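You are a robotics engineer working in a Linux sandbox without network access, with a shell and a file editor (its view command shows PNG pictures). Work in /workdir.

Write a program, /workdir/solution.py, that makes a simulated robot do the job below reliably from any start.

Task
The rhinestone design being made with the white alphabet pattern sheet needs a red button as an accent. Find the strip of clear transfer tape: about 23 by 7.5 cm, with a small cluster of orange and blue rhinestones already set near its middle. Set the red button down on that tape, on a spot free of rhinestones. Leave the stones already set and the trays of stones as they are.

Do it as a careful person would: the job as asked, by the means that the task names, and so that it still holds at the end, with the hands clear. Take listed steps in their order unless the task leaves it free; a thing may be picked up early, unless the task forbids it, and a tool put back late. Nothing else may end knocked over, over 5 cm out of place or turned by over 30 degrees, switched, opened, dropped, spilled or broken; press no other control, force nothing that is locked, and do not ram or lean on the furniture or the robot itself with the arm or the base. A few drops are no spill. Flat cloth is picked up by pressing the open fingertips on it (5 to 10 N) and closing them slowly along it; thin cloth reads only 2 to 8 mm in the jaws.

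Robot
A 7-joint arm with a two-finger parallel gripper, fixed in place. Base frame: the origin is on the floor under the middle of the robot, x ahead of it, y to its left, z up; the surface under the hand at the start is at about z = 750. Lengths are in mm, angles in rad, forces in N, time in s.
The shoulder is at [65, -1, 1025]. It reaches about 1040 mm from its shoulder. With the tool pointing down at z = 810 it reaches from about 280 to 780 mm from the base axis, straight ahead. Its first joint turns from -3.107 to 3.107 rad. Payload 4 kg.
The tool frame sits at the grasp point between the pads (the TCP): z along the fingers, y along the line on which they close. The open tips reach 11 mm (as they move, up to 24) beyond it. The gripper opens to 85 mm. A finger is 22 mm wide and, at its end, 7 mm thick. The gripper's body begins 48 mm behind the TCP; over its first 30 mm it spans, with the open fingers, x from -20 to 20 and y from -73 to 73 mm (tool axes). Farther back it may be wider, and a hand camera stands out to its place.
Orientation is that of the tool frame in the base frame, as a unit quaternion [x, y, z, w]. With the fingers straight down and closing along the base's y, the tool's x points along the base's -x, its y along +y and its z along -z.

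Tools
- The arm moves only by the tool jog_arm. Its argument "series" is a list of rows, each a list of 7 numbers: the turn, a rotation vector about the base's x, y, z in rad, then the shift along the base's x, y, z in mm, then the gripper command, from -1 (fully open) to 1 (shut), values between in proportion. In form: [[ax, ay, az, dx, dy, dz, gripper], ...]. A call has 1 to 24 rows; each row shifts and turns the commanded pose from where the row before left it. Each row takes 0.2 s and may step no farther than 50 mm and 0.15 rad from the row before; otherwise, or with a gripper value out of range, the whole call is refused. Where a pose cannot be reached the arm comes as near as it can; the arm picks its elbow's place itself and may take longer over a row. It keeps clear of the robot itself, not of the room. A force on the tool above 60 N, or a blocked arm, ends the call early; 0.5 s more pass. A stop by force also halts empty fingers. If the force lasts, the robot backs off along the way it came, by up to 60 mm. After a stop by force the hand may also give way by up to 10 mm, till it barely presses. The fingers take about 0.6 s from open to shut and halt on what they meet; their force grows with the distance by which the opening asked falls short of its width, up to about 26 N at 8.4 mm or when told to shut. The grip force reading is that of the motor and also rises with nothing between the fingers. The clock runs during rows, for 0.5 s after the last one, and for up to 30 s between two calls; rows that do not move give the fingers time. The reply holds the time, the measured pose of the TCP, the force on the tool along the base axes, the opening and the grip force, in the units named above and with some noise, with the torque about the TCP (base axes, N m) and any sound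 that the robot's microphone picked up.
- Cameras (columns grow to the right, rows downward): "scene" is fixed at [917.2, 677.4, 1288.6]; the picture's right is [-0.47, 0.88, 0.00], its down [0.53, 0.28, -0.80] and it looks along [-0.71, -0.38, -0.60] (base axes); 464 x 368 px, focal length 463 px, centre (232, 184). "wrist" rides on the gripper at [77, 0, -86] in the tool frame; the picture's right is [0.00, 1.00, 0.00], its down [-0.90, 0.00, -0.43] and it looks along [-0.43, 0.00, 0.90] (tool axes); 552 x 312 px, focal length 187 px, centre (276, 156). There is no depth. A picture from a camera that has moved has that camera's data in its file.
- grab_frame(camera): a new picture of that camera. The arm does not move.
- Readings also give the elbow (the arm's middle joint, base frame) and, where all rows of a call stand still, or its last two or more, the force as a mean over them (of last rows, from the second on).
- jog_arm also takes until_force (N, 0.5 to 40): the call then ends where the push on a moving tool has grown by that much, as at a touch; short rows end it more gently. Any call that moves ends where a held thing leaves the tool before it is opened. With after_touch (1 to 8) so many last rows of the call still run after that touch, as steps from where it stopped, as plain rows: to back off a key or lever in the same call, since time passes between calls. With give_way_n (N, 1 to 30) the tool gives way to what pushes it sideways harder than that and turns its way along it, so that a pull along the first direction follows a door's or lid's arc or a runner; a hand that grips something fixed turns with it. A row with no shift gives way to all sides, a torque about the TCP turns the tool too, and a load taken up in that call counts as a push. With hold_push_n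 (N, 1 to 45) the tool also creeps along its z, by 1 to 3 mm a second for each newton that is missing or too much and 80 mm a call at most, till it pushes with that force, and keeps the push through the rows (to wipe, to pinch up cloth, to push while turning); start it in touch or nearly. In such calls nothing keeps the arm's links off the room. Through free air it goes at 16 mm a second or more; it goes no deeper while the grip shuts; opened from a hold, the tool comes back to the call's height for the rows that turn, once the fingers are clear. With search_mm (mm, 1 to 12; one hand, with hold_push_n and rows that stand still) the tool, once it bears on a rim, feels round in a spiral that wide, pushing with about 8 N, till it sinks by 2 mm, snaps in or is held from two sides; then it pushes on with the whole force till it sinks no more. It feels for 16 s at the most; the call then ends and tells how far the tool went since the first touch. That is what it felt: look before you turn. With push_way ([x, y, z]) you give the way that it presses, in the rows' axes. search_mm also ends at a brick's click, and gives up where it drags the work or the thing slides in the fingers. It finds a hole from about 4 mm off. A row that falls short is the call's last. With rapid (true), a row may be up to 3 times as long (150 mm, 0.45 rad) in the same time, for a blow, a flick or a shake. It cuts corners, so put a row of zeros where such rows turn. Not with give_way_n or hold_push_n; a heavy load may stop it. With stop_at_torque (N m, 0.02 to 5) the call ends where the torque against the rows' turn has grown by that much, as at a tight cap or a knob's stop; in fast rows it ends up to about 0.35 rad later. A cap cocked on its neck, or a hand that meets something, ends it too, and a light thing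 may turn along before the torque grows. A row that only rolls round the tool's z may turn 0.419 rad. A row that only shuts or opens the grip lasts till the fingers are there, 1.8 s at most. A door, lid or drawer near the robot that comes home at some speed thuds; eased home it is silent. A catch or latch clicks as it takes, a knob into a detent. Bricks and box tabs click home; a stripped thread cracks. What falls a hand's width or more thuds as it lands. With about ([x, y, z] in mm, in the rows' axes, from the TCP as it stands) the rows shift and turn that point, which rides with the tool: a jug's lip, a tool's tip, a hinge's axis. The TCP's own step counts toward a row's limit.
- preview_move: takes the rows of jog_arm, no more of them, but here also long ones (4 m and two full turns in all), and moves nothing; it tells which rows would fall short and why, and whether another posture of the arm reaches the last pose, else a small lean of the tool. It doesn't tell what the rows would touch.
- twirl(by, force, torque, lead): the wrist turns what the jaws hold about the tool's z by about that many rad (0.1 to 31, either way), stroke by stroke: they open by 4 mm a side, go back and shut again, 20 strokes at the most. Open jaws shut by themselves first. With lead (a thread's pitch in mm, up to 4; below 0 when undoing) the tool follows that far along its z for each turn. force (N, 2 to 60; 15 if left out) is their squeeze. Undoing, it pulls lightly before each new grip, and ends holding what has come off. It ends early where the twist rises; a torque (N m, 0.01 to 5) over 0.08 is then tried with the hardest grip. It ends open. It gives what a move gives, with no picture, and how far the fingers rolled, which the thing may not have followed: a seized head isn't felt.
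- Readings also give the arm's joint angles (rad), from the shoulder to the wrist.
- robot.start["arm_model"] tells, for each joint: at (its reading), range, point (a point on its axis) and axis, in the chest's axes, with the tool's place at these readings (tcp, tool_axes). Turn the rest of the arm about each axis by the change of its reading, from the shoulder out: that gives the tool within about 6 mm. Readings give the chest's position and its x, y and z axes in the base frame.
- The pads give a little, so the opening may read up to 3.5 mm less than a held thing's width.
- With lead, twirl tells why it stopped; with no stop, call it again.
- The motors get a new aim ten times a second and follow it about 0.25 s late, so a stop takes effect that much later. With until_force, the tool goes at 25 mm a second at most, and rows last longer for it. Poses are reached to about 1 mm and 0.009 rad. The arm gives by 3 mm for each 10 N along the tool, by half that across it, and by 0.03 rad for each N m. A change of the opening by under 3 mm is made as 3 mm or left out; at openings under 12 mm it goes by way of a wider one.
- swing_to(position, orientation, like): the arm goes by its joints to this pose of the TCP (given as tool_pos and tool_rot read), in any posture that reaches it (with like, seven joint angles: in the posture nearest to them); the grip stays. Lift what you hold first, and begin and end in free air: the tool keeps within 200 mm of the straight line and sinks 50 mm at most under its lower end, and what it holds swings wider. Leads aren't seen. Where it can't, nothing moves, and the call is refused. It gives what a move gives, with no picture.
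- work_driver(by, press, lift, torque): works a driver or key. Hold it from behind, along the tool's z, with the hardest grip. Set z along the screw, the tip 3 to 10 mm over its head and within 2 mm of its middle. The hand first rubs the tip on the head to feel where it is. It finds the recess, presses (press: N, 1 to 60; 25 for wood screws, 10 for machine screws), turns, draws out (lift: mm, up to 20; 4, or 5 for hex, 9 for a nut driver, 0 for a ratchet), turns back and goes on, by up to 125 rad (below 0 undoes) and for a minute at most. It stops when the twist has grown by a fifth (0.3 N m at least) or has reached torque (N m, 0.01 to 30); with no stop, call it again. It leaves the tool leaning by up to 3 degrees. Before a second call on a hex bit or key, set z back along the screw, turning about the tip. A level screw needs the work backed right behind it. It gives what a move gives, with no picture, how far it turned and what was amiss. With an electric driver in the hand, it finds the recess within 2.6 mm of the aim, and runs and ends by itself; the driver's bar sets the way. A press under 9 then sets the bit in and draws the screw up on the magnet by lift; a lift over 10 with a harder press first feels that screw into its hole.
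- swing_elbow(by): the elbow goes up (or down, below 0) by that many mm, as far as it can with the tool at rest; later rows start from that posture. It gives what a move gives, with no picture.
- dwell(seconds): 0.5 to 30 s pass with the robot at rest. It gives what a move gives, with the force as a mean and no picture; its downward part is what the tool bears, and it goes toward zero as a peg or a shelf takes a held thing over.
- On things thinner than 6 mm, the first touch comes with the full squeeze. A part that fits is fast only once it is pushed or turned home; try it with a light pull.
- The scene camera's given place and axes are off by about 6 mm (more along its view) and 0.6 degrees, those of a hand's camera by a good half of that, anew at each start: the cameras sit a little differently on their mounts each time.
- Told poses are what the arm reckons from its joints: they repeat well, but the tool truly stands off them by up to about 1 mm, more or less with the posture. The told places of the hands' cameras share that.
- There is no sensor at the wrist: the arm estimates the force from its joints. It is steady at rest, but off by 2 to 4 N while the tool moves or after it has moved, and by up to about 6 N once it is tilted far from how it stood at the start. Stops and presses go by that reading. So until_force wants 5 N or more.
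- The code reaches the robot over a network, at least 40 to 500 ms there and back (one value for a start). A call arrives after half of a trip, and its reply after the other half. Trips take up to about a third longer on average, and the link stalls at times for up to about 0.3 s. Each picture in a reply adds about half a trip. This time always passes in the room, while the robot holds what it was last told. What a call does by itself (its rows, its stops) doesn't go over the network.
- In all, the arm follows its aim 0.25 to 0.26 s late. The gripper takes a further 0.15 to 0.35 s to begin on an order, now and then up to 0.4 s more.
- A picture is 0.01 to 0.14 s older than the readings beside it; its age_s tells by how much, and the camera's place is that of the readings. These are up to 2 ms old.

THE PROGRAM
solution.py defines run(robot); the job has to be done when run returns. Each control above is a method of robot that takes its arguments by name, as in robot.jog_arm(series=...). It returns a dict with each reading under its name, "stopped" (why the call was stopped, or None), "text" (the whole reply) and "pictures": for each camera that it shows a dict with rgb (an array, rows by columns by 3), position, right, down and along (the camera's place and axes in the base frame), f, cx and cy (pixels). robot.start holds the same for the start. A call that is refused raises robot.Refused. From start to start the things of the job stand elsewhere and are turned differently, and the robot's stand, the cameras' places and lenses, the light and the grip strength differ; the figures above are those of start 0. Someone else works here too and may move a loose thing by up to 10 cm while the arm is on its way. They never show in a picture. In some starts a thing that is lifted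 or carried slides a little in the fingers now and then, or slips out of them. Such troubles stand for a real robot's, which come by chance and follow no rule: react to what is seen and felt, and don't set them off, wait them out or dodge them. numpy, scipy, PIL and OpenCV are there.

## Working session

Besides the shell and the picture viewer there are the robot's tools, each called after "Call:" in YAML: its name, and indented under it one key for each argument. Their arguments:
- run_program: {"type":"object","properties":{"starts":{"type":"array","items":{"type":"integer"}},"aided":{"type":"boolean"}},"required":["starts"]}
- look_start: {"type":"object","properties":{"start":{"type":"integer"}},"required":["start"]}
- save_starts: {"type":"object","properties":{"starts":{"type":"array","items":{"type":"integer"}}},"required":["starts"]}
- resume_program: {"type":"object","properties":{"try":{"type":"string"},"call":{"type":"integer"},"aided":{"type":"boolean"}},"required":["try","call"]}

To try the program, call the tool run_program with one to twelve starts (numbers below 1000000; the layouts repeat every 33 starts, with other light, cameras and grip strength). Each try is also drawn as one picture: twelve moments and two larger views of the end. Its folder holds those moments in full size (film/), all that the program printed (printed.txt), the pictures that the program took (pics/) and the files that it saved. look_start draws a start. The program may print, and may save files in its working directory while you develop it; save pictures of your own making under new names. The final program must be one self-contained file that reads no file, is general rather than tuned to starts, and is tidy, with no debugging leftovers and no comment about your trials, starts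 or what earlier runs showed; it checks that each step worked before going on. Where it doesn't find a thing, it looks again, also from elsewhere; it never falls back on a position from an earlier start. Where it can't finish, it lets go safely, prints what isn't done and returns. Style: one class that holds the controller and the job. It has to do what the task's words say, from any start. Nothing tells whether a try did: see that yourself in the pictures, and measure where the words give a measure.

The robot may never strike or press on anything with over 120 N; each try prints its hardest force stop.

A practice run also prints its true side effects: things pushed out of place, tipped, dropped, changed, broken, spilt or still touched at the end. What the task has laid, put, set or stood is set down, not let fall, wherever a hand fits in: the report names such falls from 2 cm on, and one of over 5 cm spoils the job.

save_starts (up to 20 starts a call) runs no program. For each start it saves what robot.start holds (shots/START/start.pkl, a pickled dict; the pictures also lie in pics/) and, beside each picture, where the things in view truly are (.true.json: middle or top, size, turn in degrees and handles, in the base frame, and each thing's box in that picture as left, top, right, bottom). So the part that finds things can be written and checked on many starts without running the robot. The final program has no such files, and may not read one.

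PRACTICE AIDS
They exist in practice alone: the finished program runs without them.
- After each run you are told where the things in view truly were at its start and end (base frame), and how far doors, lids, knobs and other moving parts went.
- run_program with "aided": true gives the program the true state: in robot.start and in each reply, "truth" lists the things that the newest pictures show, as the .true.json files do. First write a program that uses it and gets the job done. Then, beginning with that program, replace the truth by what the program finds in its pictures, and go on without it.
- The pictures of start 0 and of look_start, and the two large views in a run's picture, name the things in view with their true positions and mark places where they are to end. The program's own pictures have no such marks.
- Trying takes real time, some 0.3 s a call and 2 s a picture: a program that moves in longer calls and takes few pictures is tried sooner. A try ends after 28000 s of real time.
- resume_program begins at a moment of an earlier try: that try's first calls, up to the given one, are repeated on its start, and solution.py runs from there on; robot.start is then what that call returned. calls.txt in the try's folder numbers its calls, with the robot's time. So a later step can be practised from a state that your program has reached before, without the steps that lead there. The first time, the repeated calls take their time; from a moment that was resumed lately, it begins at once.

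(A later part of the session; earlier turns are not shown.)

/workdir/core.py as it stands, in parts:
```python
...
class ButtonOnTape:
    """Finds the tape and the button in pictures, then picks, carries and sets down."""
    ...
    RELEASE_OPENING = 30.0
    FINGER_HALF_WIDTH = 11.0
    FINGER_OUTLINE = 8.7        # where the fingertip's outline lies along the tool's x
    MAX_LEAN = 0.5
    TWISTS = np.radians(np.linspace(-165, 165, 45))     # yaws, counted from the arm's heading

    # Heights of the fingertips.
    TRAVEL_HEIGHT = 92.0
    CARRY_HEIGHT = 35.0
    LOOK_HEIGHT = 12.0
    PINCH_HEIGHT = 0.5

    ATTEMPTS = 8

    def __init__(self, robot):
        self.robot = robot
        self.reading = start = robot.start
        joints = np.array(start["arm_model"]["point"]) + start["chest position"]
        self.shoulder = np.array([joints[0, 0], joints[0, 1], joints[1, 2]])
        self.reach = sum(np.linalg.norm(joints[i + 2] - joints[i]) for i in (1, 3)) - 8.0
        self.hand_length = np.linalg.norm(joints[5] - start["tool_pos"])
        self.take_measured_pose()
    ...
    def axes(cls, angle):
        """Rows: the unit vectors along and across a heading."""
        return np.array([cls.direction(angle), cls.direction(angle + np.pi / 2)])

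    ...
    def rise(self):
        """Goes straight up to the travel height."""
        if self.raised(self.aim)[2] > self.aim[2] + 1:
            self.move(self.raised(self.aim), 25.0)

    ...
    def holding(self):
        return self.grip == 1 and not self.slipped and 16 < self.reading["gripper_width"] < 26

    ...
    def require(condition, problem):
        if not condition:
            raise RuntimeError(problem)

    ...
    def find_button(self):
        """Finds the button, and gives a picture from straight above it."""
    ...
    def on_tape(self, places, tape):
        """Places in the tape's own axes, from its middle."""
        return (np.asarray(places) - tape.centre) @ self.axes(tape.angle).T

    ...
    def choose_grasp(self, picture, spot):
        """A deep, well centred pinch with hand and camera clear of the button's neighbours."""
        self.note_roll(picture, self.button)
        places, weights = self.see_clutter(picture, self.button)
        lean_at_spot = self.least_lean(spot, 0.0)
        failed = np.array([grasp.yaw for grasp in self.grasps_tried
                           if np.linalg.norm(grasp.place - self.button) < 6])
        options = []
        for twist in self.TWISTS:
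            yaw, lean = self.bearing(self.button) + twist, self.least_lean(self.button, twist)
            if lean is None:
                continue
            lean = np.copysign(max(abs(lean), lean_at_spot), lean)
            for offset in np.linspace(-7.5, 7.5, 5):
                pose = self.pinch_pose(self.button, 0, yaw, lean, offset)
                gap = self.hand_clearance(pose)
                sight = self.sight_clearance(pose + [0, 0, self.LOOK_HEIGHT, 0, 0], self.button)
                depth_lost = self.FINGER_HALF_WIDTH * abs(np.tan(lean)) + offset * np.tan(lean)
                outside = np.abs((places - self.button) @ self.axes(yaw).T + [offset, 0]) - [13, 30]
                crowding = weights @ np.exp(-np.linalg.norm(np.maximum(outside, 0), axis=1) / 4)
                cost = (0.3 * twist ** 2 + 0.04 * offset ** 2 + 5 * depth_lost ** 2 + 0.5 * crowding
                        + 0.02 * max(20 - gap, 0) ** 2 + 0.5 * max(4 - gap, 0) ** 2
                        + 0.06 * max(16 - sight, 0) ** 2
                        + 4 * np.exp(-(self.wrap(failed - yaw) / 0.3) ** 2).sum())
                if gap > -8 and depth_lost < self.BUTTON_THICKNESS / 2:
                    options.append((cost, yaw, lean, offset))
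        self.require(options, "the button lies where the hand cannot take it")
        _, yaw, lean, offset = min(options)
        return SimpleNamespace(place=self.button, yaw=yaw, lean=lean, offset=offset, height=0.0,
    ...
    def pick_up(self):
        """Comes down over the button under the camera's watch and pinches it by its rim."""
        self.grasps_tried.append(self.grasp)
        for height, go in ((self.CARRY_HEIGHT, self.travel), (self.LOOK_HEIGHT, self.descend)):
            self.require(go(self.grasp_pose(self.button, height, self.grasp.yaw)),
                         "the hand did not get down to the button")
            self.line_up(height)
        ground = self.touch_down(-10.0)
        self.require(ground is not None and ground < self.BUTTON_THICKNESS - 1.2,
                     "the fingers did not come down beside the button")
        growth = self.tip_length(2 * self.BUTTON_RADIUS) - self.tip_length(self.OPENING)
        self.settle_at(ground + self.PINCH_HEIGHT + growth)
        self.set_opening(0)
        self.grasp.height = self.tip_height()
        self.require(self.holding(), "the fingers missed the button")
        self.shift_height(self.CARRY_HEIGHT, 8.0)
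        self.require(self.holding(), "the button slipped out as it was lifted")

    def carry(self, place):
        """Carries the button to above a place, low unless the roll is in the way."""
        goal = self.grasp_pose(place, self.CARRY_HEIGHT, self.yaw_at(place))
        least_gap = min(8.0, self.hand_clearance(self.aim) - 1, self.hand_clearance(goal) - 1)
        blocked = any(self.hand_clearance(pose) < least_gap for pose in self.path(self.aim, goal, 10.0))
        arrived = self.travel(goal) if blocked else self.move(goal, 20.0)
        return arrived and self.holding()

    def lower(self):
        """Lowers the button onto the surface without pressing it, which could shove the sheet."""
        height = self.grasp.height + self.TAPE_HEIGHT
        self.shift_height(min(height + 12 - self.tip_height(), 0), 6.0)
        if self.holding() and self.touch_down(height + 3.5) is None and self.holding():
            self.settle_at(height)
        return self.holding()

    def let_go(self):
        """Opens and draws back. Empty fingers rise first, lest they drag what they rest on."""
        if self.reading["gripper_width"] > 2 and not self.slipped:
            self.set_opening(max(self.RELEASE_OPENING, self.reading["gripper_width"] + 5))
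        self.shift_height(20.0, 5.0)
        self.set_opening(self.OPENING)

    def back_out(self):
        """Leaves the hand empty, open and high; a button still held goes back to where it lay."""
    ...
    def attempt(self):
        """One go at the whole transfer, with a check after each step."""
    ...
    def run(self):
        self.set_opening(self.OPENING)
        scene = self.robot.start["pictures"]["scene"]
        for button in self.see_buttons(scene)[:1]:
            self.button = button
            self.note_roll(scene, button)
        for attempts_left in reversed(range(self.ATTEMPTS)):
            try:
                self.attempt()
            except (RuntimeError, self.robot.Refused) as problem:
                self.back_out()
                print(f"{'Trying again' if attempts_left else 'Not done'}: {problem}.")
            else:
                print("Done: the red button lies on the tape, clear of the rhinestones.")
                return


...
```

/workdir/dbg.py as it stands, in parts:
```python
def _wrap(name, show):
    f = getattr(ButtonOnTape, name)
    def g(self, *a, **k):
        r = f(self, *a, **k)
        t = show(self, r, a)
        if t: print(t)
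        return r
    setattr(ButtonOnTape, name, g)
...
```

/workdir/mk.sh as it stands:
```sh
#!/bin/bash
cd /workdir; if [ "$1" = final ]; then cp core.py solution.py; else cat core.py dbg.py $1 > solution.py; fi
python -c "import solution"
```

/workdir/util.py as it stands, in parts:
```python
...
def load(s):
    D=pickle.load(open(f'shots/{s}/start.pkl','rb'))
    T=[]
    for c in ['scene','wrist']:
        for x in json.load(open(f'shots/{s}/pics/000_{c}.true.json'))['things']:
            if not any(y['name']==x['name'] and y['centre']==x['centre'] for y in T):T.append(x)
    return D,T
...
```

```bash
cd /workdir && cat exp2.py; for d in runs/013_*; do echo $d; cat $d/printed.txt | cut -c1-170 | head -40; done
```

```text
def run(robot):
    J = ButtonOnTape(robot)
    J.set_opening(36)
    J.button = J.see_buttons(robot.start["pictures"]["scene"])[0]
    J.tape = SimpleNamespace(centre=J.button)
    J.find_button()
    cases = [(h, o, 0) for o in (0, -7.5, 7.5) for h in (-0.4, 0.2, 0.8, 1.3)] + [(0, -5, 0), (0, -9.5, 0), (-0.4, -7.5, 0.3), (-0.4, -5, 0.2), (-0.4, -7.5, 0.42), (1.8, 0, 0)]
    for h, o, l in cases:
        J.PINCH_HEIGHT = h
        J.grasp = SimpleNamespace(place=J.button, yaw=J.bearing(J.button), lean=l, offset=o, height=0, confirmed=False)
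        J.CARRY_HEIGHT = 16.0
        J.travel = lambda p: J.move(p)
        try:
            J.move(J.grasp_pose(J.button, 30, J.grasp.yaw))
            J.pick_up()
            w0, f0 = J.reading["gripper_width"], J.reading["grip_force"]
            a = J.aim.copy(); k = 0
            for k in range(4):
                J.move(a + [30 * (-1) ** k, 0, 0, 0, 0], 20.0); J.move(a + [0, 30 * (-1) ** k, 0, 0, 0], 20.0)
                if not J.holding(): break
            res = f"w {w0} f {f0} -> {J.reading['gripper_width']} held {J.holding()} k{k}"
            J.move(a)
            if J.holding(): J.lower()
            J.let_go()
        except RuntimeError as e:
            res = f"{e} w {J.reading['gripper_width']}"
            J.let_go()
        print(h, o, l, "pinch", round(J.grasp.height - G[0], 2), res)
        J.move(J.pinch_pose(J.button, 45, J.grasp.yaw, 0, 0))
        b = J.see_buttons(J.look())
        if b: J.button = b[0]
G = [0]
_t = ButtonOnTape.touch_down
def _td(s, lo):
    r = _t(s, lo)
    if lo < 0 and r is not None: G[0] = r
    return r
ButtonOnTape.touch_down = _td
runs/013_start25
-0.4 0 0 pinch -0.27 w 21.7 f 34.6 -> 0.0 held False k2
0.2 0 0 pinch 0.59 w 21.7 f 35.0 -> 21.7 held True k3
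0.8 0 0 pinch 0.92 w 21.7 f 34.8 -> 0.0 held False k0
1.3 0 0 pinch 0.89 w 21.7 f 34.6 -> 21.7 held True k3
-0.4 -7.5 0 pinch -0.08 w 21.7 f 34.9 -> 21.7 held True k3
0.2 -7.5 0 pinch 0.02 w 21.7 f 34.8 -> 21.7 held True k3
0.8 -7.5 0 pinch 0.72 w 21.7 f 35.0 -> 21.7 held True k3
1.3 -7.5 0 pinch 3.33 the fingers missed the button w 0.0
-0.4 7.5 0 pinch -0.01 w 21.7 f 34.5 -> 21.7 held True k3
0.2 7.5 0 pinch 0.6 w 21.3 f 34.9 -> 21.3 held True k3
0.8 7.5 0 pinch 1.1 the button slipped out as it was lifted w 0.0
1.3 7.5 0 pinch 1.5 the fingers missed the button w 0.0
0 -5 0 pinch 0.09 w 21.7 f 34.9 -> 0.0 held False k3
0 -9.5 0 pinch 0.07 w 21.3 f 34.6 -> 21.3 held True k3
-0.4 -7.5 0.3 pinch 0.25 w 21.3 f 35.2 -> 0.0 held False k2
-0.4 -5 0.2 pinch -0.11 w 21.3 f 34.7 -> 21.3 held True k3
-0.4 -7.5 0.42 pinch -0.03 w 21.3 f 34.9 -> 21.3 held True k3
1.8 0 0 pinch 2.83 the fingers missed the button w 0.0
runs/013_start7
-0.4 0 0 pinch 0.1 w 21.5 f 27.0 -> 0.0 held False k2
0.2 0 0 pinch 0.55 w 21.2 f 27.8 -> 21.2 held True k3
0.8 0 0 pinch 2.99 the fingers missed the button w 0.0
1.3 0 0 pinch 3.29 the fingers missed the button w 0.0
-0.4 -7.5 0 pinch 0.07 w 21.5 f 28.3 -> 21.5 held True k3
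0.2 -7.5 0 pinch 1.21 w 21.5 f 27.8 -> 21.5 held True k3
0.8 -7.5 0 pinch 2.99 the fingers missed the button w 0.0
1.3 -7.5 0 pinch 3.29 the fingers missed the button w 0.0
-0.4 7.5 0 pinch -0.13 w 21.5 f 27.9 -> 21.5 held True k3
0.2 7.5 0 pinch 0.05 w 21.2 f 27.3 -> 21.2 held True k3
0.8 7.5 0 pinch 1.0 w 21.2 f 27.5 -> 21.2 held True k3
1.3 7.5 0 pinch 3.23 the fingers missed the button w 0.0
0 -5 0 pinch 0.27 w 21.5 f 27.6 -> 0.0 held False k3
0 -9.5 0 pinch 0.37 w 21.5 f 27.8 -> 0.0 held False k0
-0.4 -7.5 0.3 pinch 0.1 w 21.2 f 27.6 -> 0.0 held False k2
-0.4 -5 0.2 pinch 1.04 the button has moved w 36.0
-0.4 -7.5 0.42 pinch 0.36 w 21.5 f 27.8 -> 21.5 held True k3
1.8 0 0 pinch 3.33 the fingers missed the button w 0.0
```

```bash
cd /workdir && ls shots/0 shots/0/pics; python -c "
import json,glob
f=sorted(glob.glob('shots/0/pics/*scene*.true.json'))[0]
d=json.load(open(f))
print(json.dumps(d)[:3000])
"
```

```text
shots/0:
pics
start.pkl

shots/0/pics:
000_scene.json
000_scene.png
000_scene.true.json
000_wrist.json
000_wrist.png
000_wrist.true.json
{"time_s": 0.0, "things": [{"name": "button", "centre": [604.0, 414.0, 752.0], "size": [22.0, 21.0, 4.0], "yaw": -63.0, "tilt": 0, "foot_top_z": [750.0, 754.0], "box": [164, 306, 180, 320]}, {"name": "transfer tape", "centre": [341.0, 488.0, 750.0], "corners": [[453.0, 450.0, 750.0], [455.0, 518.0, 750.0], [229.0, 525.0, 750.0], [227.0, 457.0, 750.0]], "top_z": 750.0, "own_corners": [[455.0, 518.0, 750.0], [229.0, 525.0, 750.0], [227.0, 457.0, 750.0], [453.0, 450.0, 750.0]], "lies_open": 1.0, "box": [245, 183, 333, 269]}, {"name": "tray of green stones", "centre": [198.0, 505.0, 755.0], "size": [64.0, 74.0, 10.0], "yaw": 67.0, "tilt": 0, "foot_top_z": [750.0, 761.0], "box": [305, 162, 342, 184]}, {"name": "tray of purple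 stones", "centre": [188.0, 586.0, 755.0], "size": [64.0, 74.0, 10.0], "yaw": 131.0, "tilt": 1, "foot_top_z": [750.0, 761.0], "box": [349, 176, 388, 199]}, {"name": "pattern sheet", "centre": [350.0, 500.0, 750.0], "corners": [[494.0, 388.0, 750.0], [503.0, 598.0, 750.0], [207.0, 612.0, 750.0], [197.0, 402.0, 750.0]], "top_z": 750.0, "own_corners": [[503.0, 598.0, 750.0], [207.0, 612.0, 750.0], [197.0, 402.0, 750.0], [494.0, 388.0, 750.0]], "lies_open": 1.0, "box": [198, 165, 383, 313]}, {"name": "tray of orange stones", "centre": [276.0, 642.0, 755.0], "size": [64.0, 74.0, 10.0], "yaw": -46.0, "tilt": 0, "foot_top_z": [750.0, 760.0], "box": [376, 206, 421, 234]}, {"name": "tray of blue stones", "centre": [353.0, 591.0, 756.0], "size": [64.0, 74.0, 10.0], "yaw": 89.0, "tilt": 0, "foot_top_z": [750.0, 761.0], "box": [323, 221, 369, 249]}, {"name": "yellow sorting tray", "centre": [105.0, 731.0, 755.0], "size": [64.0, 74.0, 10.0], "yaw": -160.0, "tilt": 0, "foot_top_z": [750.0, 760.0], "box": [445, 174, 464, 196]}, {"name": "squeegee", "centre": [-25.0, 715.0, 756.0], "size": [89.0, 60.0, 12.0], "yaw": -102.0, "tilt": 0, "foot_top_z": [750.0, 762.0], "box": [436, 139, 464, 162]}, {"name": "wax picker", "centre": [443.0, 399.0, 753.0], "size": [138.0, 6.0, 6.0], "yaw": 131.0, "tilt": 1, "foot_top_z": [750.0, 756.0], "box": [178, 231, 260, 245]}]}
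```

View /workdir/start0/pics/000_scene.png

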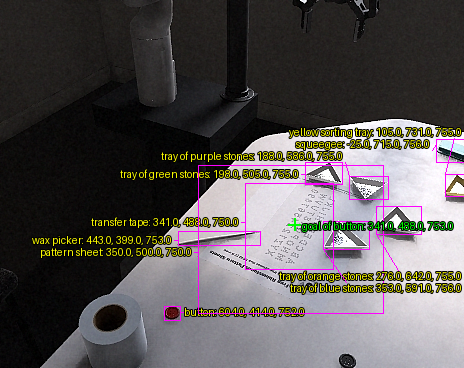

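```bash
cd /workdir && cp core.py core_v3.py && python - <<'E'
import re
s=open('core.py').read()
s=s.replace("""    CARRY_HEIGHT = 35.0
    LOOK_HEIGHT = 12.0
    PINCH_HEIGHT = 0.5

    ATTEMPTS = 8
""","""    APPROACH_HEIGHT = 35.0
    CARRY_HEIGHT = 18.0         # just over the trays, so that a button that slips has not far to fall
    LOOK_HEIGHT = 12.0
    PINCH_HEIGHT = -0.3         # brushing the surface, or the pads ride over the button's thin rim

    ATTEMPTS = 12
""")
s=s.replace("((self.CARRY_HEIGHT, self.travel), (self.LOOK_HEIGHT","((self.APPROACH_HEIGHT, self.travel), (self.LOOK_HEIGHT")
s=s.replace("5 * depth_lost ** 2","10 * depth_lost ** 2")
s=s.replace("""        return self.grip == 1 and not self.slipped and 16 < self.reading["gripper_width"] < 26""","""        misfit = abs(self.reading["gripper_width"] - 2 * self.BUTTON_RADIUS)
        return self.grip == 1 and not self.slipped and misfit < 2.7""")
open('core.py','w').write(s)
E
diff core_v3.py core.py; python - <<'E'
import json,glob,collections
c=collections.Counter(); tops=collections.defaultdict(list)
for f in glob.glob('/workdir/shots/*/pics/*scene*.true.json'):
    for t in json.load(open(f))['things']:
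        if t['name']=='button': c[tuple(t['size'])]+=1
        if 'foot_top_z' in t: tops[t['name']].append(t['foot_top_z'][1])
print(c); print({k:(min(v),max(v)) for k,v in tops.items()})
E
./mk.sh near.py
```

```text
40c40,41
<     CARRY_HEIGHT = 35.0
---
>     APPROACH_HEIGHT = 35.0
>     CARRY_HEIGHT = 18.0         # just over the trays, so that a button that slips has not far to fall
42c43
<     PINCH_HEIGHT = 0.5
---
>     PINCH_HEIGHT = -0.3         # brushing the surface, or the pads ride over the button's thin rim
44c45
<     ATTEMPTS = 8
---
>     ATTEMPTS = 12
527c528,529
<         return self.grip == 1 and not self.slipped and 16 < self.reading["gripper_width"] < 26
---
>         misfit = abs(self.reading["gripper_width"] - 2 * self.BUTTON_RADIUS)
>         return self.grip == 1 and not self.slipped and misfit < 2.7
645c647
<                 cost = (0.3 * twist ** 2 + 0.04 * offset ** 2 + 5 * depth_lost ** 2 + 0.5 * crowding
---
>                 cost = (0.3 * twist ** 2 + 0.04 * offset ** 2 + 10 * depth_lost ** 2 + 0.5 * crowding
676c678
<         for height, go in ((self.CARRY_HEIGHT, self.travel), (self.LOOK_HEIGHT, self.descend)):
---
>         for height, go in ((self.APPROACH_HEIGHT, self.travel), (self.LOOK_HEIGHT, self.descend)):
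Counter({(22.0, 21.0, 4.0): 52})
{'button': (754.0, 754.0), 'tray of green stones': (761.0, 761.0), 'tray of purple stones': (761.0, 761.0), 'tray of orange stones': (760.0, 760.0), 'tray of blue stones': (761.0, 761.0), 'yellow sorting tray': (760.0, 760.0), 'squeegee': (762.0, 762.0), 'wax picker': (756.0, 756.0), 'roll of transfer tape': (818.0, 818.0), 'pot lid': (776.0, 776.0), 'pink sorting tray': (760.0, 760.0), 'tweezers': (760.0, 760.0), 'stone brush': (760.0, 760.0), 'blue stone pot': (773.0, 773.0), 'crystal stone pot': (773.0, 773.0), 'green stone pot': (773.0, 773.0), 'kitchen timer': (784.0, 784.0), 'red stone pot': (773.0, 773.0)}
```

```bash
cd /workdir && python - <<'E'
import json,glob,collections,numpy as np
res=collections.defaultdict(list)
for n in range(33):
    T={}
    for f in glob.glob(f'/workdir/shots/{n}/pics/*.true.json'):
        for t in json.load(open(f))['things']: T[t['name']]=t
    if 'button' not in T or 'transfer tape' not in T: print(n,'missing',list(T)); continue
    b=np.array(T['button']['centre'][:2]); c=np.array(T['transfer tape']['centre'][:2])
    for k,t in T.items():
        if 'foot_top_z' in t and k!='button':
            p=np.array(t['centre'][:2]); s=np.clip((p-b)@(c-b)/((c-b)@(c-b)),0,1)
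            res[k].append((np.linalg.norm(p-b),np.linalg.norm(p-(b+s*(c-b))),t['size'][0],t['foot_top_z'][1]))
for k,v in res.items():
    v=np.array(v); print(f"{k:25s} n{len(v)} top {v[0,3]} size {v[0,2]} to button {v[:,0].min():.0f}-{v[:,0].max():.0f} to path {v[:,1].min():.0f}-{v[:,1].max():.0f}")
E
```

```text
tray of green stones      n21 top 761.0 size 64.0 to button 316-447 to path 144-145
tray of purple stones     n22 top 761.0 size 64.0 to button 288-491 to path 181-183
tray of orange stones     n22 top 760.0 size 64.0 to button 188-451 to path 136-167
tray of blue stones       n24 top 761.0 size 64.0 to button 140-360 to path 44-105
yellow sorting tray       n12 top 760.0 size 64.0 to button 358-618 to path 328-339
squeegee                  n7 top 762.0 size 89.0 to button 486-697 to path 430-431
wax picker                n31 top 756.0 size 138.0 to button 127-289 to path 18-135
roll of transfer tape     n20 top 818.0 size 74.0 to button 77-277 to path 77-275
pink sorting tray         n13 top 760.0 size 64.0 to button 95-192 to path 95-192
pot lid                   n13 top 776.0 size 38.0 to button 165-465 to path 165-465
tweezers                  n4 top 760.0 size 4.0 to button 102-155 to path 102-155
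stone brush               n3 top 760.0 size 225.0 to button 124-134 to path 124-134
red stone pot             n1 top 773.0 size 36.0 to button 234-234 to path 234-234
crystal stone pot         n2 top 773.0 size 36.0 to button 277-277 to path 277-277
kitchen timer             n1 top 784.0 size 62.0 to button 521-521 to path 521-521
blue stone pot            n2 top 773.0 size 36.0 to button 186-258 to path 186-258
green stone pot           n1 top 773.0 size 36.0 to button 236-236 to path 236-236
```

```bash
cd /workdir && sed -i 's/    CARRY_HEIGHT = 18.0         # just over the trays, so that a button that slips has not far to fall/    CARRY_HEIGHT = 20.0         # just over the trays: a button that slips has not far to fall/' core.py && grep -n CARRY_HEIGHT core.py && ./mk.sh near.py
```

```text
41:    CARRY_HEIGHT = 20.0         # just over the trays: a button that slips has not far to fall
690:        self.shift_height(self.CARRY_HEIGHT, 8.0)
695:        goal = self.grasp_pose(place, self.CARRY_HEIGHT, self.yaw_at(place))
```

Call:
run_program:
  starts: [46,48,23]

```text
start 46: the program ran to its end; ended at 217 s after 110 calls; force stops 0; side effects: none; picture: runs/015_start46/film.png
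truly, at the start (base frame, mm): button middle [558.0, 425.0, 752.0], turned -22.0 degrees; transfer tape middle [341.0, 588.0, 750.0], its own corners [[455.0, 618.0, 750.0], [229.0, 625.0, 750.0], [227.0, 557.0, 750.0], [453.0, 550.0, 750.0]], 100% lying open; tray of green stones middle [198.0, 605.0, 755.0], turned 67.0 degrees; tray of purple stones middle [188.0, 686.0, 755.0], turned 131.0 degrees; squeegee middle [-25.0, 815.0, 756.0], turned -102.0 degrees; yellow sorting tray middle [105.0, 831.0, 755.0], turned -160.0 degrees; pattern sheet middle [350.0, 600.0, 750.0], its own corners [[503.0, 698.0, 750.0], [207.0, 712.0, 750.0], [197.0, 502.0, 750.0], [494.0, 488.0, 750.0]], 100% lying open
truly, at the end (base frame, mm): button middle [390.0, 586.0, 752.0], turned -26.0 degrees; transfer tape middle [341.0, 588.0, 750.0], its own corners [[455.0, 618.0, 750.0], [229.0, 625.0, 750.0], [227.0, 557.0, 750.0], [453.0, 550.0, 750.0]], 100% lying open; pattern sheet middle [350.0, 600.0, 750.0], its own corners [[503.0, 698.0, 750.0], [207.0, 712.0, 750.0], [197.0, 502.0, 750.0], [494.0, 488.0, 750.0]], 100% lying open; wax picker middle [443.0, 499.0, 753.0], turned 131.0 degrees; tray of blue stones middle [353.0, 691.0, 756.0], turned 89.0 degrees; tray of green stones middle [198.0, 605.0, 755.0], turned 67.0 degrees; tray of purple stones middle [188.0, 686.0, 755.0], turned 131.0 degrees; button middle [595.0, 650.0, 752.0], turned 180.0 degrees; roll of transfer tape middle [685.0, 485.0, 784.0], turned 180.0 degrees
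truly, parts that move: tweezer leg turns from 0 (shut) to 4 (open) degrees: -0 at the start, -0 to -0 on the way, -0 at the end
tape 0.75 0.50 [341.0, 589.0] w70.5
dark 0.40 n95
d 54.6 angle 206
target [635.7 461.1]
grasp [635.7, 461.1] tw165 ln-0.11 of3.75 gap2 rolls[[686.0, 485.0]] mc0.61
touch -0.25
settle 0.56 0.09 w36.4 fz1.4
settle 1.61 0.20 w22.1 fz1.5
---
tape 0.81 0.61 [341.0, 588.0] w69.75
dark 0.38 n95
grasp [636.0, 460.9] tw165 ln-0.11 of0.0 gap6 rolls[[686.0, 485.0]] mc0.62
touch -0.35
settle 0.46 -0.21 w36.4 fz-0.3
Trying again: the fingers missed the button.
grasp [636.2, 470.5] tw158 ln-0.13 of0.0 gap3 rolls[[686.0, 485.0]] mc0.62
touch -0.14
settle 0.67 0.09 w36.1 fz0.3
Trying again: the fingers missed the button.
grasp [641.4, 459.1] tw165 ln-0.12 of0.0 gap2 rolls[[685.0, 485.0]] mc0.62
touch -0.16
settle 0.65 -0.21 w36.1 fz0.2
dark 0.46 n95
settle 1.20 0.00 w21.6 fz0.5
dark 0.37 n95
end [-50.7, 0.2] [391.6, 586.8]
Done: the red button lies on the tape, clear of the rhinestones.

start 48: the program ran to its end; ended at 156 s after 97 calls; force stops 0; side effects: none; picture: runs/015_start48/film.png
truly, at the start (base frame, mm): button middle [358.0, 344.0, 752.0], turned 16.0 degrees; transfer tape middle [141.0, 488.0, 750.0], its own corners [[255.0, 518.0, 750.0], [29.0, 525.0, 750.0], [27.0, 457.0, 750.0], [253.0, 450.0, 750.0]], 100% lying open; tray of green stones middle [-2.0, 506.0, 755.0], turned 67.0 degrees; tray of purple stones middle [-12.0, 586.0, 755.0], turned 131.0 degrees; pattern sheet middle [150.0, 500.0, 750.0], its own corners [[303.0, 598.0, 750.0], [7.0, 612.0, 750.0], [-3.0, 402.0, 750.0], [294.0, 388.0, 750.0]], 100% lying open; tray of blue stones middle [153.0, 592.0, 756.0], turned 89.0 degrees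; tray of orange stones middle [76.0, 642.0, 755.0], turned -46.0 degrees; wax picker middle [243.0, 399.0, 753.0], turned 131.0 degrees; yellow sorting tray middle [-95.0, 731.0, 755.0], turned -160.0 degrees
truly, at the end (base frame, mm): button middle [190.0, 487.0, 752.0], turned -7.0 degrees; transfer tape middle [141.0, 488.0, 750.0], its own corners [[255.0, 518.0, 750.0], [29.0, 525.0, 750.0], [27.0, 457.0, 750.0], [253.0, 450.0, 750.0]], 100% lying open; pattern sheet middle [150.0, 500.0, 750.0], its own corners [[303.0, 598.0, 750.0], [7.0, 612.0, 750.0], [-3.0, 402.0, 750.0], [294.0, 388.0, 750.0]], 100% lying open; wax picker middle [243.0, 399.0, 753.0], turned 131.0 degrees; tray of blue stones middle [153.0, 592.0, 756.0], turned 89.0 degrees; tray of green stones middle [-2.0, 506.0, 755.0], turned 67.0 degrees; tray of purple stones middle [-12.0, 586.0, 755.0], turned 131.0 degrees; roll of transfer tape middle [485.0, 385.0, 784.0], turned 180.0 degrees
truly, parts that move: tweezer leg turns from 0 (shut) to 4 (open) degrees: -0 at the start, -0 to -0 on the way, -0 at the end
tape 0.73 0.57 [139.0, 489.0] w69.0
dark 0.37 n114
d 57.2 angle 210
target [433.5 358.1]
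grasp [433.5, 358.1] tw157 ln-0.00 of-7.5 gap8 rolls[[483.0, 386.0]] mc0.51
touch -0.42
settle 0.39 0.03 w35.5 fz-0.3
settle 1.17 0.30 w22.1 fz-1.4
---
tape 0.74 0.59 [138.0, 489.0] w69.75
dark 0.34 n116
grasp [433.2, 361.1] tw158 ln-0.00 of-7.5 gap6 rolls[[483.0, 385.0]] mc0.53
touch -0.28
settle 0.53 0.09 w35.5 fz-0.4
move stopped in row 11: the held thing left the tool; t [267.5, 459.3, 792.9] h18.6
Trying again: the button did not get to the tape.
grasp [319.1, 442.6] tw-60 ln0.00 of0.0 gap109 rolls[[485.0, 387.0]] mc0.56
touch -0.42
settle 0.39 -0.01 w36.0 fz0.6
dark 1.00 n116
settle 1.27 -0.30 w22.1 fz0.2
dark 0.32 n116
end [52.1, 1.4] [190.5, 488.9]
Done: the red button lies on the tape, clear of the rhinestones.

start 23: the program ran to its end; ended at 122 s after 73 calls; force stops 0; side effects: none; picture: runs/015_start23/film.png
truly, at the start (base frame, mm): button middle [453.0, 509.0, 752.0], turned -95.0 degrees; transfer tape middle [241.0, 488.0, 750.0], its own corners [[355.0, 518.0, 750.0], [129.0, 525.0, 750.0], [127.0, 457.0, 750.0], [353.0, 450.0, 750.0]], 100% lying open; roll of transfer tape middle [585.0, 385.0, 784.0], turned 180.0 degrees; pot lid middle [663.0, 368.0, 772.0], turned 180.0 degrees; wax picker middle [343.0, 399.0, 753.0], turned 131.0 degrees; pot lid middle [727.0, 370.0, 772.0], turned 180.0 degrees; pink sorting tray middle [596.0, 497.0, 755.0], turned -85.0 degrees; pot lid middle [794.0, 366.0, 772.0], turned 180.0 degrees; pattern sheet middle [250.0, 500.0, 750.0], its own corners [[403.0, 598.0, 750.0], [107.0, 612.0, 750.0], [97.0, 402.0, 750.0], [394.0, 388.0, 750.0]], 100% lying open; pot lid middle [793.0, 438.0, 772.0], turned 180.0 degrees
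truly, at the end (base frame, mm): button middle [291.0, 484.0, 752.0], turned -146.0 degrees; transfer tape middle [241.0, 488.0, 750.0], its own corners [[355.0, 518.0, 750.0], [129.0, 525.0, 750.0], [127.0, 457.0, 750.0], [353.0, 450.0, 750.0]], 100% lying open; pattern sheet middle [250.0, 500.0, 750.0], its own corners [[403.0, 598.0, 750.0], [107.0, 612.0, 750.0], [97.0, 402.0, 750.0], [394.0, 388.0, 750.0]], 100% lying open; wax picker middle [343.0, 399.0, 753.0], turned 131.0 degrees; tray of blue stones middle [253.0, 591.0, 756.0], turned 89.0 degrees; tray of green stones middle [98.0, 505.0, 755.0], turned 67.0 degrees; tray of purple stones middle [88.0, 586.0, 755.0], turned 131.0 degrees; tray of orange stones middle [176.0, 642.0, 755.0], turned -46.0 degrees; button middle [460.0, 642.0, 752.0], turned 180.0 degrees; roll of transfer tape middle [585.0, 385.0, 784.0], turned 180.0 degrees
truly, parts that move: tweezer leg turns from 0 (shut) to 4 (open) degrees: -0 at the start, -0 to -0 on the way, -0 at the end
tape 0.85 0.62 [240.0, 486.0] w66.0
dark 0.45 n126
d 59.6 angle 170
target [526.4 392.8]
grasp [526.4, 392.8] tw120 ln-0.00 of-7.5 gap4 rolls[[580.0, 385.0]] mc0.60
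touch 0.02
settle 0.83 -0.21 w36.4 fz0.5
settle 1.94 0.00 w21.6 fz0.4
---
tape 0.84 0.61 [239.0, 486.0] w66.0
dark 0.44 n108
grasp [525.6, 392.5] tw120 ln-0.00 of-7.5 gap7 rolls[[582.0, 383.0]] mc0.60
touch 0.12
settle 0.93 0.19 w36.4 fz-0.4
dark 0.51 n108
settle 1.82 -0.40 w21.1 fz0.1
dark 0.46 n108
end [51.8, -1.9] [290.5, 482.2]
Done: the red button lies on the tape, clear of the rhinestones.
```

```bash
cd /workdir && python - <<'E'
s=open('core.py').read()
s=s.replace("""        options = []
        for twist in self.TWISTS:""","""        depth_weight = 10 * (1 + len(self.grasps_tried))
        options = []
        for twist in self.TWISTS:""")
s=s.replace("""                cost = (0.3 * twist ** 2 + 0.04 * offset ** 2 + 10 * depth_lost ** 2 + 0.5 * crowding
                        + 0.02 * max(20 - gap, 0) ** 2 + 0.5 * max(4 - gap, 0) ** 2
""","""                cost = (0.3 * twist ** 2 + 0.04 * offset ** 2 + depth_weight * depth_lost ** 2
                        + 0.5 * crowding + 0.02 * max(20 - gap, 0) ** 2 + 0.5 * max(4 - gap, 0) ** 2
""")
s=s.replace("""        for attempts_left in reversed(range(self.ATTEMPTS)):
            try:
                self.attempt()
            except (RuntimeError, self.robot.Refused) as problem:
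                self.back_out()
                print(f"{'Trying again' if attempts_left else 'Not done'}: {problem}.")
            else:
                print("Done: the red button lies on the tape, clear of the rhinestones.")
                return
""","""        for number in range(1, self.ATTEMPTS + 1):
            try:
                self.attempt()
            except (RuntimeError, self.robot.Refused) as problem:
                print(f"Attempt {number} failed: {problem}.")
                self.back_out()
            else:
                print("Done: the red button lies on the tape, clear of the rhinestones.")
                return
        print("Not done: the red button has not been set on a free spot of the tape.")
""")
open('core.py','w').write(s)
E
cat > onsheet.py <<'E'


def run(robot):
    J = ButtonOnTape(robot)
    rng = np.random.default_rng(int(robot.start["pictures"]["scene"]["rgb"].sum()))
    J.run()
    side = np.sign(J.on_tape(J.tape.alphabet.centre, J.tape)[1])
    ax = J.axes(J.tape.angle) * side
    for uv in ((100, 0), (135, -30), (20, -8), (128, 20)):
        target = J.tape.centre + (np.array(uv) + rng.uniform(-5, 5, 2)) @ ax
        print("--- target", uv, target.round())
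        try:
            pic = J.find_button()
            J.grasp = J.choose_grasp(pic, target)
            J.pick_up()
            J.require(J.carry(target), "carry"); J.require(J.lower(), "lost"); J.let_go(); J.rise()
            J.button = target
        except RuntimeError as e:
            print("setup", e); J.back_out()
        J.grasps_tried = []
        try:
            J.attempt(); print("OK")
        except RuntimeError as e:
            print("FAIL", e); J.back_out()
        J.grasps_tried = []
_wrap("see_tape", lambda s, r, a: None)
E
./mk.sh onsheet.py
```

```text
(no output)
```

Call:
run_program:
  starts: [1,17]

```text
start 1: the program ran to its end; ended at 375 s after 280 calls; force stops 0; side effects: none; picture: runs/016_start1/film.png
truly, at the start (base frame, mm): button middle [445.0, 452.0, 752.0], turned -156.0 degrees; transfer tape middle [191.0, 538.0, 750.0], its own corners [[305.0, 568.0, 750.0], [79.0, 575.0, 750.0], [77.0, 507.0, 750.0], [303.0, 500.0, 750.0]], 100% lying open; pattern sheet middle [200.0, 550.0, 750.0], its own corners [[353.0, 648.0, 750.0], [57.0, 662.0, 750.0], [47.0, 452.0, 750.0], [344.0, 438.0, 750.0]], 100% lying open; tray of green stones middle [48.0, 555.0, 755.0], turned 67.0 degrees; wax picker middle [293.0, 449.0, 753.0], turned 131.0 degrees; tray of blue stones middle [203.0, 642.0, 756.0], turned 89.0 degrees; tray of purple stones middle [38.0, 636.0, 755.0], turned 131.0 degrees; tray of orange stones middle [126.0, 692.0, 755.0], turned -46.0 degrees; button middle [464.0, 600.0, 752.0], turned 180.0 degrees
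truly, at the end (base frame, mm): button middle [238.0, 539.0, 753.0], turned -161.0 degrees; transfer tape middle [197.0, 542.0, 750.0], its own corners [[309.0, 577.0, 750.0], [83.0, 576.0, 750.0], [84.0, 508.0, 750.0], [310.0, 509.0, 750.0]], 100% lying open; pattern sheet middle [206.0, 555.0, 750.0], its own corners [[355.0, 658.0, 750.0], [58.0, 661.0, 750.0], [56.0, 451.0, 750.0], [353.0, 449.0, 750.0]], 100% lying open; wax picker middle [301.0, 457.0, 753.0], turned 126.0 degrees; tray of blue stones middle [206.0, 647.0, 756.0], turned 90.0 degrees; tray of green stones middle [52.0, 555.0, 755.0], turned 67.0 degrees; tray of purple stones middle [39.0, 636.0, 755.0], turned 130.0 degrees; tray of orange stones middle [126.0, 692.0, 755.0], turned -46.0 degrees; button middle [464.0, 600.0, 752.0], turned 180.0 degrees; roll of transfer tape middle [535.0, 435.0, 784.0], turned 180.0 degrees
truly, parts that move: tweezer leg turns from 0 (shut) to 4 (open) degrees: -0 at the start, -0 to -0 on the way, -0 at the end
tape 0.87 0.61 [191.0, 539.0] w69.75
dark 0.38 n96
grasp [445.1, 453.5] tw-30 ln0.00 of0.0 gap22 rolls[[535.0, 436.0]] mc0.55
Attempt 1 failed: the button has moved.
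grasp [437.6, 530.5] tw0 ln0.00 of0.0 gap39 rolls[[534.0, 434.0]] mc0.56
touch -0.06
settle 0.75 -0.41 w35.7 fz-0.3
dark 0.40 n96
settle 1.66 -0.10 w21.9 fz0.5
dark 0.35 n96
end [-48.5, -2.2] [239.2, 539.0]
Done: the red button lies on the tape, clear of the rhinestones.
--- target (100, 0) [289. 537.]
grasp [238.0, 539.0] tw53 ln0.00 of0.0 gap228 rolls[[534.0, 434.0]] mc0.57
touch 1.01
settle 1.82 -0.31 w36.3 fz-0.3
settle 2.64 -0.10 w21.6 fz0.2
grasp [287.6, 538.2] tw-75 ln0.00 of7.5 gap213 rolls[[538.0, 432.0]] mc0.57
touch 1.01
settle 1.82 -0.01 w36.3 fz1.6
dark 0.74 n96
settle 2.64 -0.20 w21.6 fz0.1
dark 0.34 n96
end [-48.4, -0.5] [239.1, 537.3]
OK
--- target (135, -30) [328. 502.]
grasp [238.3, 537.6] tw52 ln0.00 of0.0 gap232 rolls[[538.0, 432.0]] mc0.57
touch 1.08
settle 1.89 -0.31 w36.0 fz-0.4
settle 2.54 0.40 w21.6 fz0.4
grasp [326.2, 504.3] tw22 ln0.00 of0.0 gap123 rolls[[536.0, 434.0]] mc0.57
touch 0.91
settle 1.72 -0.11 w36.3 fz0.1
dark 0.42 n96
settle 2.36 -0.20 w21.9 fz0.3
dark 0.35 n96
end [-48.1, -0.9] [238.8, 537.7]
OK
--- target (20, -8) [213. 527.]
grasp [237.6, 538.1] tw53 ln0.00 of0.0 gap230 rolls[[536.0, 434.0]] mc0.57
touch 0.91
settle 1.72 0.39 w36.3 fz0.7
settle 2.83 0.00 w21.3 fz0.7
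grasp [211.3, 527.6] tw22 ln0.00 of0.0 gap240 rolls[[536.0, 434.0]] mc0.57
touch 1.01
settle 1.82 -0.11 w36.3 fz0.3
dark 0.41 n96
settle 2.64 0.10 w21.6 fz-0.3
dark 0.37 n96
end [-47.6, -1.6] [238.3, 538.4]
OK
--- target (128, 20) [322. 558.]
grasp [237.4, 538.4] tw53 ln0.00 of0.0 gap231 rolls[[536.0, 434.0]] mc0.57
touch 1.21
settle 2.02 -0.21 w36.3 fz0.4
settle 2.64 -0.30 w21.6 fz-0.7
grasp [321.6, 560.2] tw22 ln0.00 of0.0 gap149 rolls[[534.0, 434.0]] mc0.57
touch 1.01
settle 1.82 -0.01 w36.3 fz0.6
dark 0.42 n96
settle 2.56 -0.10 w21.9 fz-0.6
dark 0.38 n96
end [-47.8, -2.2] [238.5, 539.0]
OK

start 17: the program ran to its end; ended at 424 s after 278 calls; force stops 0; side effects: none; picture: runs/016_start17/film.png
truly, at the start (base frame, mm): button middle [515.0, 294.0, 752.0], turned -138.0 degrees; transfer tape middle [241.0, 438.0, 750.0], its own corners [[355.0, 468.0, 750.0], [129.0, 475.0, 750.0], [127.0, 407.0, 750.0], [353.0, 400.0, 750.0]], 100% lying open; wax picker middle [343.0, 349.0, 753.0], turned 131.0 degrees; pattern sheet middle [250.0, 450.0, 750.0], its own corners [[403.0, 548.0, 750.0], [107.0, 562.0, 750.0], [97.0, 352.0, 750.0], [394.0, 338.0, 750.0]], 100% lying open; tray of blue stones middle [253.0, 541.0, 756.0], turned 89.0 degrees; tray of green stones middle [98.0, 455.0, 755.0], turned 67.0 degrees; tray of purple stones middle [88.0, 536.0, 755.0], turned 131.0 degrees; tray of orange stones middle [176.0, 592.0, 755.0], turned -46.0 degrees; roll of transfer tape middle [585.0, 335.0, 784.0], turned 180.0 degrees; pink sorting tray middle [596.0, 447.0, 755.0], turned -85.0 degrees
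truly, at the end (base frame, mm): button middle [288.0, 441.0, 752.0], turned -150.0 degrees; transfer tape middle [239.0, 435.0, 750.0], its own corners [[354.0, 461.0, 750.0], [128.0, 477.0, 750.0], [123.0, 409.0, 750.0], [349.0, 393.0, 750.0]], 100% lying open; pattern sheet middle [241.0, 448.0, 750.0], its own corners [[397.0, 541.0, 750.0], [101.0, 563.0, 750.0], [85.0, 354.0, 750.0], [381.0, 332.0, 750.0]], 100% lying open; wax picker middle [330.0, 342.0, 753.0], turned 129.0 degrees; tray of blue stones middle [246.0, 539.0, 756.0], turned 87.0 degrees; tray of green stones middle [90.0, 457.0, 755.0], turned 67.0 degrees; tray of purple stones middle [83.0, 537.0, 755.0], turned 127.0 degrees; tray of orange stones middle [176.0, 592.0, 755.0], turned -46.0 degrees; roll of transfer tape middle [585.0, 335.0, 784.0], turned 180.0 degrees; pot lid middle [663.0, 318.0, 772.0], turned 180.0 degrees
truly, parts that move: tweezer leg turns from 0 (shut) to 4 (open) degrees: -0 at the start, -0 to -0 on the way, -0 at the end
tape 0.89 0.66 [242.0, 440.0] w69.75
dark 0.45 n127
grasp [517.4, 296.1] tw30 ln0.00 of0.0 gap12 rolls[[589.0, 336.0]] mc0.62
Attempt 1 failed: the button has moved.
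grasp [483.0, 386.5] tw-38 ln0.00 of0.0 gap44 rolls[[589.0, 336.0]] mc0.62
touch 0.83
settle 1.64 0.29 w35.6 fz-0.9
dark 1.00 n127
settle 2.74 -0.10 w21.6 fz-0.6
dark 0.43 n127
end [-50.4, -0.5] [292.4, 438.9]
Done: the red button lies on the tape, clear of the rhinestones.
--- target (100, 0) [344. 436.]
grasp [291.2, 439.5] tw60 ln0.00 of0.0 gap228 rolls[[589.0, 336.0]] mc0.71
touch 1.51
settle 2.32 -0.21 w36.3 fz-0.9
settle 3.07 0.10 w22.1 fz-1.1
grasp [342.1, 438.3] tw-60 ln0.00 of7.5 gap205 rolls[[590.0, 336.0]] mc0.71
touch 1.71
settle 2.52 -0.31 w36.3 fz-0.6
dark 1.00 n127
settle 3.37 0.40 w22.1 fz1.3
dark 0.45 n127
end [-50.1, -0.1] [292.1, 438.5]
OK
--- target (135, -30) [376. 409.]
grasp [291.2, 439.0] tw60 ln0.00 of0.0 gap229 rolls[[590.0, 336.0]] mc0.71
touch 1.61
settle 2.42 -0.11 w36.3 fz0.5
settle 3.07 -0.30 w22.1 fz0.2
grasp [374.3, 410.5] tw38 ln0.00 of-3.75 gap131 rolls[[590.0, 336.0]] mc0.71
touch 1.51
settle 2.32 -0.01 w36.3 fz0.0
dark 0.49 n127
settle 3.07 -0.30 w22.1 fz-0.4
dark 0.43 n127
end [-47.5, -2.0] [289.4, 440.5]
OK
--- target (20, -8) [258. 432.]
grasp [288.5, 441.0] tw68 ln0.00 of0.0 gap238 rolls[[590.0, 336.0]] mc0.71
touch 1.51
settle 2.32 0.19 w36.3 fz0.4
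settle 3.14 0.30 w21.6 fz-0.3
grasp [255.9, 433.4] tw22 ln0.00 of3.75 gap249 rolls[[590.0, 336.0]] mc0.71
touch 1.61
settle 2.42 -0.21 w36.3 fz0.0
dark 0.48 n127
settle 3.14 -0.10 w21.6 fz-0.8
dark 0.46 n127
end [-47.3, -1.6] [289.3, 440.0]
OK
--- target (128, 20) [369. 454.]
grasp [288.5, 440.4] tw68 ln0.00 of0.0 gap238 rolls[[590.0, 336.0]] mc0.71
touch 1.61
settle 2.42 -0.11 w36.3 fz0.5
settle 3.24 0.10 w21.6 fz-0.3
grasp [366.6, 456.1] tw30 ln0.00 of-3.75 gap158 rolls[[591.0, 336.0]] mc0.71
touch 1.41
settle 2.22 -0.31 w36.3 fz-0.2
dark 0.50 n127
settle 3.14 -0.10 w21.6 fz0.9
dark 0.45 n127
end [-47.4, -3.5] [289.5, 442.0]
OK
```

```bash
cd /workdir && ./mk.sh final && cmp core.py solution.py && wc -l solution.py && (python -m pyflakes solution.py 2>&1 | head); awk 'length>105{print FILENAME": "FNR": "length}' solution.py; python - <<'E'
import re
s=open('/workdir/solution.py').read()
for name in re.findall(r'^    ([A-Z_]+) =',s,re.M)+re.findall(r'^    def (\w+)',s,re.M):
    if len(re.findall(r'\b'+name+r'\b',s))<2: print('unused',name)
print([l.strip() for l in s.splitlines() if '#' in l and '---' not in l])
E
sed -n '/# ---.* planning/,$p' solution.py
```

```text
780 solution.py
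python3.13: No module named pyflakes
solution.py: 405: 106
solution.py: 555: 106
unused __init__
['# The things.', 'TAPE_HEIGHT = 1.6           # at most, with the sheet under it', '# The hand.', "FINGER_OUTLINE = 8.7        # where the fingertip's outline lies along the tool's x", "TWISTS = np.radians(np.linspace(-165, 165, 45))     # yaws, counted from the arm's heading", '# Heights of the fingertips.', 'CARRY_HEIGHT = 20.0         # just over the trays: a button that slips has not far to fall', "PINCH_HEIGHT = -0.3         # brushing the surface, or the pads ride over the button's thin rim"]
    # ------------------------------------------------------------------ planning

    def on_tape(self, places, tape):
        """Places in the tape's own axes, from its middle."""
        return (np.asarray(places) - tape.centre) @ self.axes(tape.angle).T

    def choose_spot(self):
        """A spot on the tape's middle line with room for the fingers, best on the button's side."""
        local = np.stack(np.meshgrid(np.arange(-76, 77, 2), np.arange(-6, 7, 2)), axis=-1).reshape(-1, 2)
        spots = self.tape.centre + local @ self.axes(self.tape.angle)
        room = cKDTree(self.tape.marks).query(spots)[0]
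        stones, button = self.on_tape([self.tape.stones.mean(axis=0), self.button], self.tape)[:, 0]
        past_stones = (local[:, 0] - stones) * (button - stones) < 0
        merit = np.minimum(room, 33) - np.abs(local) @ [0.08, 0.3] - 4 * past_stones
        for index in np.argsort(-merit):
            if room[index] > 26 and self.least_lean(spots[index], 0.0) is not None:
                return spots[index]
        raise RuntimeError("no free spot on the tape is within reach")

    def choose_grasp(self, picture, spot):
        """A deep, well centred pinch with hand and camera clear of the button's neighbours."""
        self.note_roll(picture, self.button)
        places, weights = self.see_clutter(picture, self.button)
        lean_at_spot = self.least_lean(spot, 0.0)
        failed = np.array([grasp.yaw for grasp in self.grasps_tried
                           if np.linalg.norm(grasp.place - self.button) < 6])
        depth_weight = 10 * (1 + len(self.grasps_tried))
        options = []
        for twist in self.TWISTS:
            yaw, lean = self.bearing(self.button) + twist, self.least_lean(self.button, twist)
            if lean is None:
                continue
            lean = np.copysign(max(abs(lean), lean_at_spot), lean)
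            for offset in np.linspace(-7.5, 7.5, 5):
                pose = self.pinch_pose(self.button, 0, yaw, lean, offset)
                gap = self.hand_clearance(pose)
                sight = self.sight_clearance(pose + [0, 0, self.LOOK_HEIGHT, 0, 0], self.button)
                depth_lost = self.FINGER_HALF_WIDTH * abs(np.tan(lean)) + offset * np.tan(lean)
                outside = np.abs((places - self.button) @ self.axes(yaw).T + [offset, 0]) - [13, 30]
                crowding = weights @ np.exp(-np.linalg.norm(np.maximum(outside, 0), axis=1) / 4)
                cost = (0.3 * twist ** 2 + 0.04 * offset ** 2 + depth_weight * depth_lost ** 2
                        + 0.5 * crowding + 0.02 * max(20 - gap, 0) ** 2 + 0.5 * max(4 - gap, 0) ** 2
                        + 0.06 * max(16 - sight, 0) ** 2
                        + 4 * np.exp(-(self.wrap(failed - yaw) / 0.3) ** 2).sum())
                if gap > -8 and depth_lost < self.BUTTON_THICKNESS / 2:
                    options.append((cost, yaw, lean, offset))
        self.require(options, "the button lies where the hand cannot take it")
        _, yaw, lean, offset = min(options)
        return SimpleNamespace(place=self.button, yaw=yaw, lean=lean, offset=offset, height=0.0,
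                               confirmed=len(failed) > 1)

    def yaw_at(self, place):
        """The yaw nearest to the grasp's at which the held button gets to a place."""
        twist = self.wrap(self.grasp.yaw - self.bearing(self.grasp.place))
        yaws = self.bearing(place) + self.TWISTS
        return min(yaws, key=lambda yaw: abs(yaw - self.bearing(self.grasp.place) - twist)
                   + 10 * (not self.reachable(self.grasp_pose(place, 0, yaw))))

    # ------------------------------------------------------------------- the job

    def line_up(self, height):
        """Brings the pinch over the button as the camera shows it from a height."""
        buttons = self.see_buttons(self.look(), 0.25)
        self.require(buttons or self.grasp.confirmed, "the button is not to be seen under the hand")
        self.button = next(iter(buttons), self.button)
        self.require(np.linalg.norm(self.button - self.grasp.place) < 12, "the button has moved")
        self.move(self.grasp_pose(self.button, height, self.grasp.yaw))

    def pick_up(self):
        """Comes down over the button under the camera's watch and pinches it by its rim."""
        self.grasps_tried.append(self.grasp)
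        for height, go in ((self.APPROACH_HEIGHT, self.travel), (self.LOOK_HEIGHT, self.descend)):
            self.require(go(self.grasp_pose(self.button, height, self.grasp.yaw)),
                         "the hand did not get down to the button")
            self.line_up(height)
        ground = self.touch_down(-10.0)
        self.require(ground is not None and ground < self.BUTTON_THICKNESS - 1.2,
                     "the fingers did not come down beside the button")
        growth = self.tip_length(2 * self.BUTTON_RADIUS) - self.tip_length(self.OPENING)
        self.settle_at(ground + self.PINCH_HEIGHT + growth)
        self.set_opening(0)
        self.grasp.height = self.tip_height()
        self.require(self.holding(), "the fingers missed the button")
        self.shift_height(self.CARRY_HEIGHT, 8.0)
        self.require(self.holding(), "the button slipped out as it was lifted")

    def carry(self, place):
        """Carries the button to above a place, low unless the roll is in the way."""
        goal = self.grasp_pose(place, self.CARRY_HEIGHT, self.yaw_at(place))
        least_gap = min(8.0, self.hand_clearance(self.aim) - 1, self.hand_clearance(goal) - 1)
        blocked = any(self.hand_clearance(pose) < least_gap for pose in self.path(self.aim, goal, 10.0))
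        arrived = self.travel(goal) if blocked else self.move(goal, 20.0)
        return arrived and self.holding()

    def lower(self):
        """Lowers the button onto the surface without pressing it, which could shove the sheet."""
        height = self.grasp.height + self.TAPE_HEIGHT
        self.shift_height(min(height + 12 - self.tip_height(), 0), 6.0)
        if self.holding() and self.touch_down(height + 3.5) is None and self.holding():
            self.settle_at(height)
        return self.holding()

    def let_go(self):
        """Opens and draws back. Empty fingers rise first, lest they drag what they rest on."""
        if self.reading["gripper_width"] > 2 and not self.slipped:
            self.set_opening(max(self.RELEASE_OPENING, self.reading["gripper_width"] + 5))
        self.shift_height(20.0, 5.0)
        self.set_opening(self.OPENING)

    def back_out(self):
        """Leaves the hand empty, open and high; a button still held goes back to where it lay."""
        if self.holding():
            self.carry(self.grasp.place)
        if self.holding():
            self.lower()
        if self.grip == 1:
            self.let_go()
        self.rise()

    def check_result(self):
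        """Looks whether the button lies wholly on the tape and clear of the stones."""
        self.travel(self.tape.viewpoint)
        picture = self.look()
        if not self.tape_unmoved(picture):
            self.find_tape()
            picture = self.look()
        buttons = self.see_buttons(picture, 0.25)
        self.require(buttons, "the button is not to be seen on the tape")
        self.button = buttons[0]
        margin = (np.array([self.TAPE_LENGTH, self.tape.width]) / 2 - self.BUTTON_RADIUS
                  - np.abs(self.on_tape(self.button, self.tape)))
        self.require(margin.min() > 4, "the button does not lie wholly on the tape")
        room = np.linalg.norm(self.tape.marks - self.button, axis=1).min() - self.BUTTON_RADIUS
        self.require(room > 6, "the button lies too near to the rhinestones")

    def attempt(self):
        """One go at the whole transfer, with a check after each step."""
        if self.tape is None:
            self.find_tape()
        picture = self.find_button()
        spot = self.choose_spot()
        self.grasp = self.choose_grasp(picture, spot)
        self.pick_up()
        self.require(self.carry(spot), "the button did not get to the tape")
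        if not self.tape_unmoved(self.look()):
            self.tape = None
        self.require(self.tape, "the tape has moved")
        self.require(self.lower(), "the button was not set down")
        self.let_go()
        self.button = spot
        self.check_result()
        self.rise()

    def run(self):
        self.set_opening(self.OPENING)
        scene = self.robot.start["pictures"]["scene"]
        for button in self.see_buttons(scene)[:1]:
            self.button = button
            self.note_roll(scene, button)
        for number in range(1, self.ATTEMPTS + 1):
            try:
                self.attempt()
            except (RuntimeError, self.robot.Refused) as problem:
                print(f"Attempt {number} failed: {problem}.")
                self.back_out()
            else:
                print("Done: the red button lies on the tape, clear of the rhinestones.")
                return
        print("Not done: the red button has not been set on a free spot of the tape.")


def run(robot):
    ButtonOnTape(robot).run()
```

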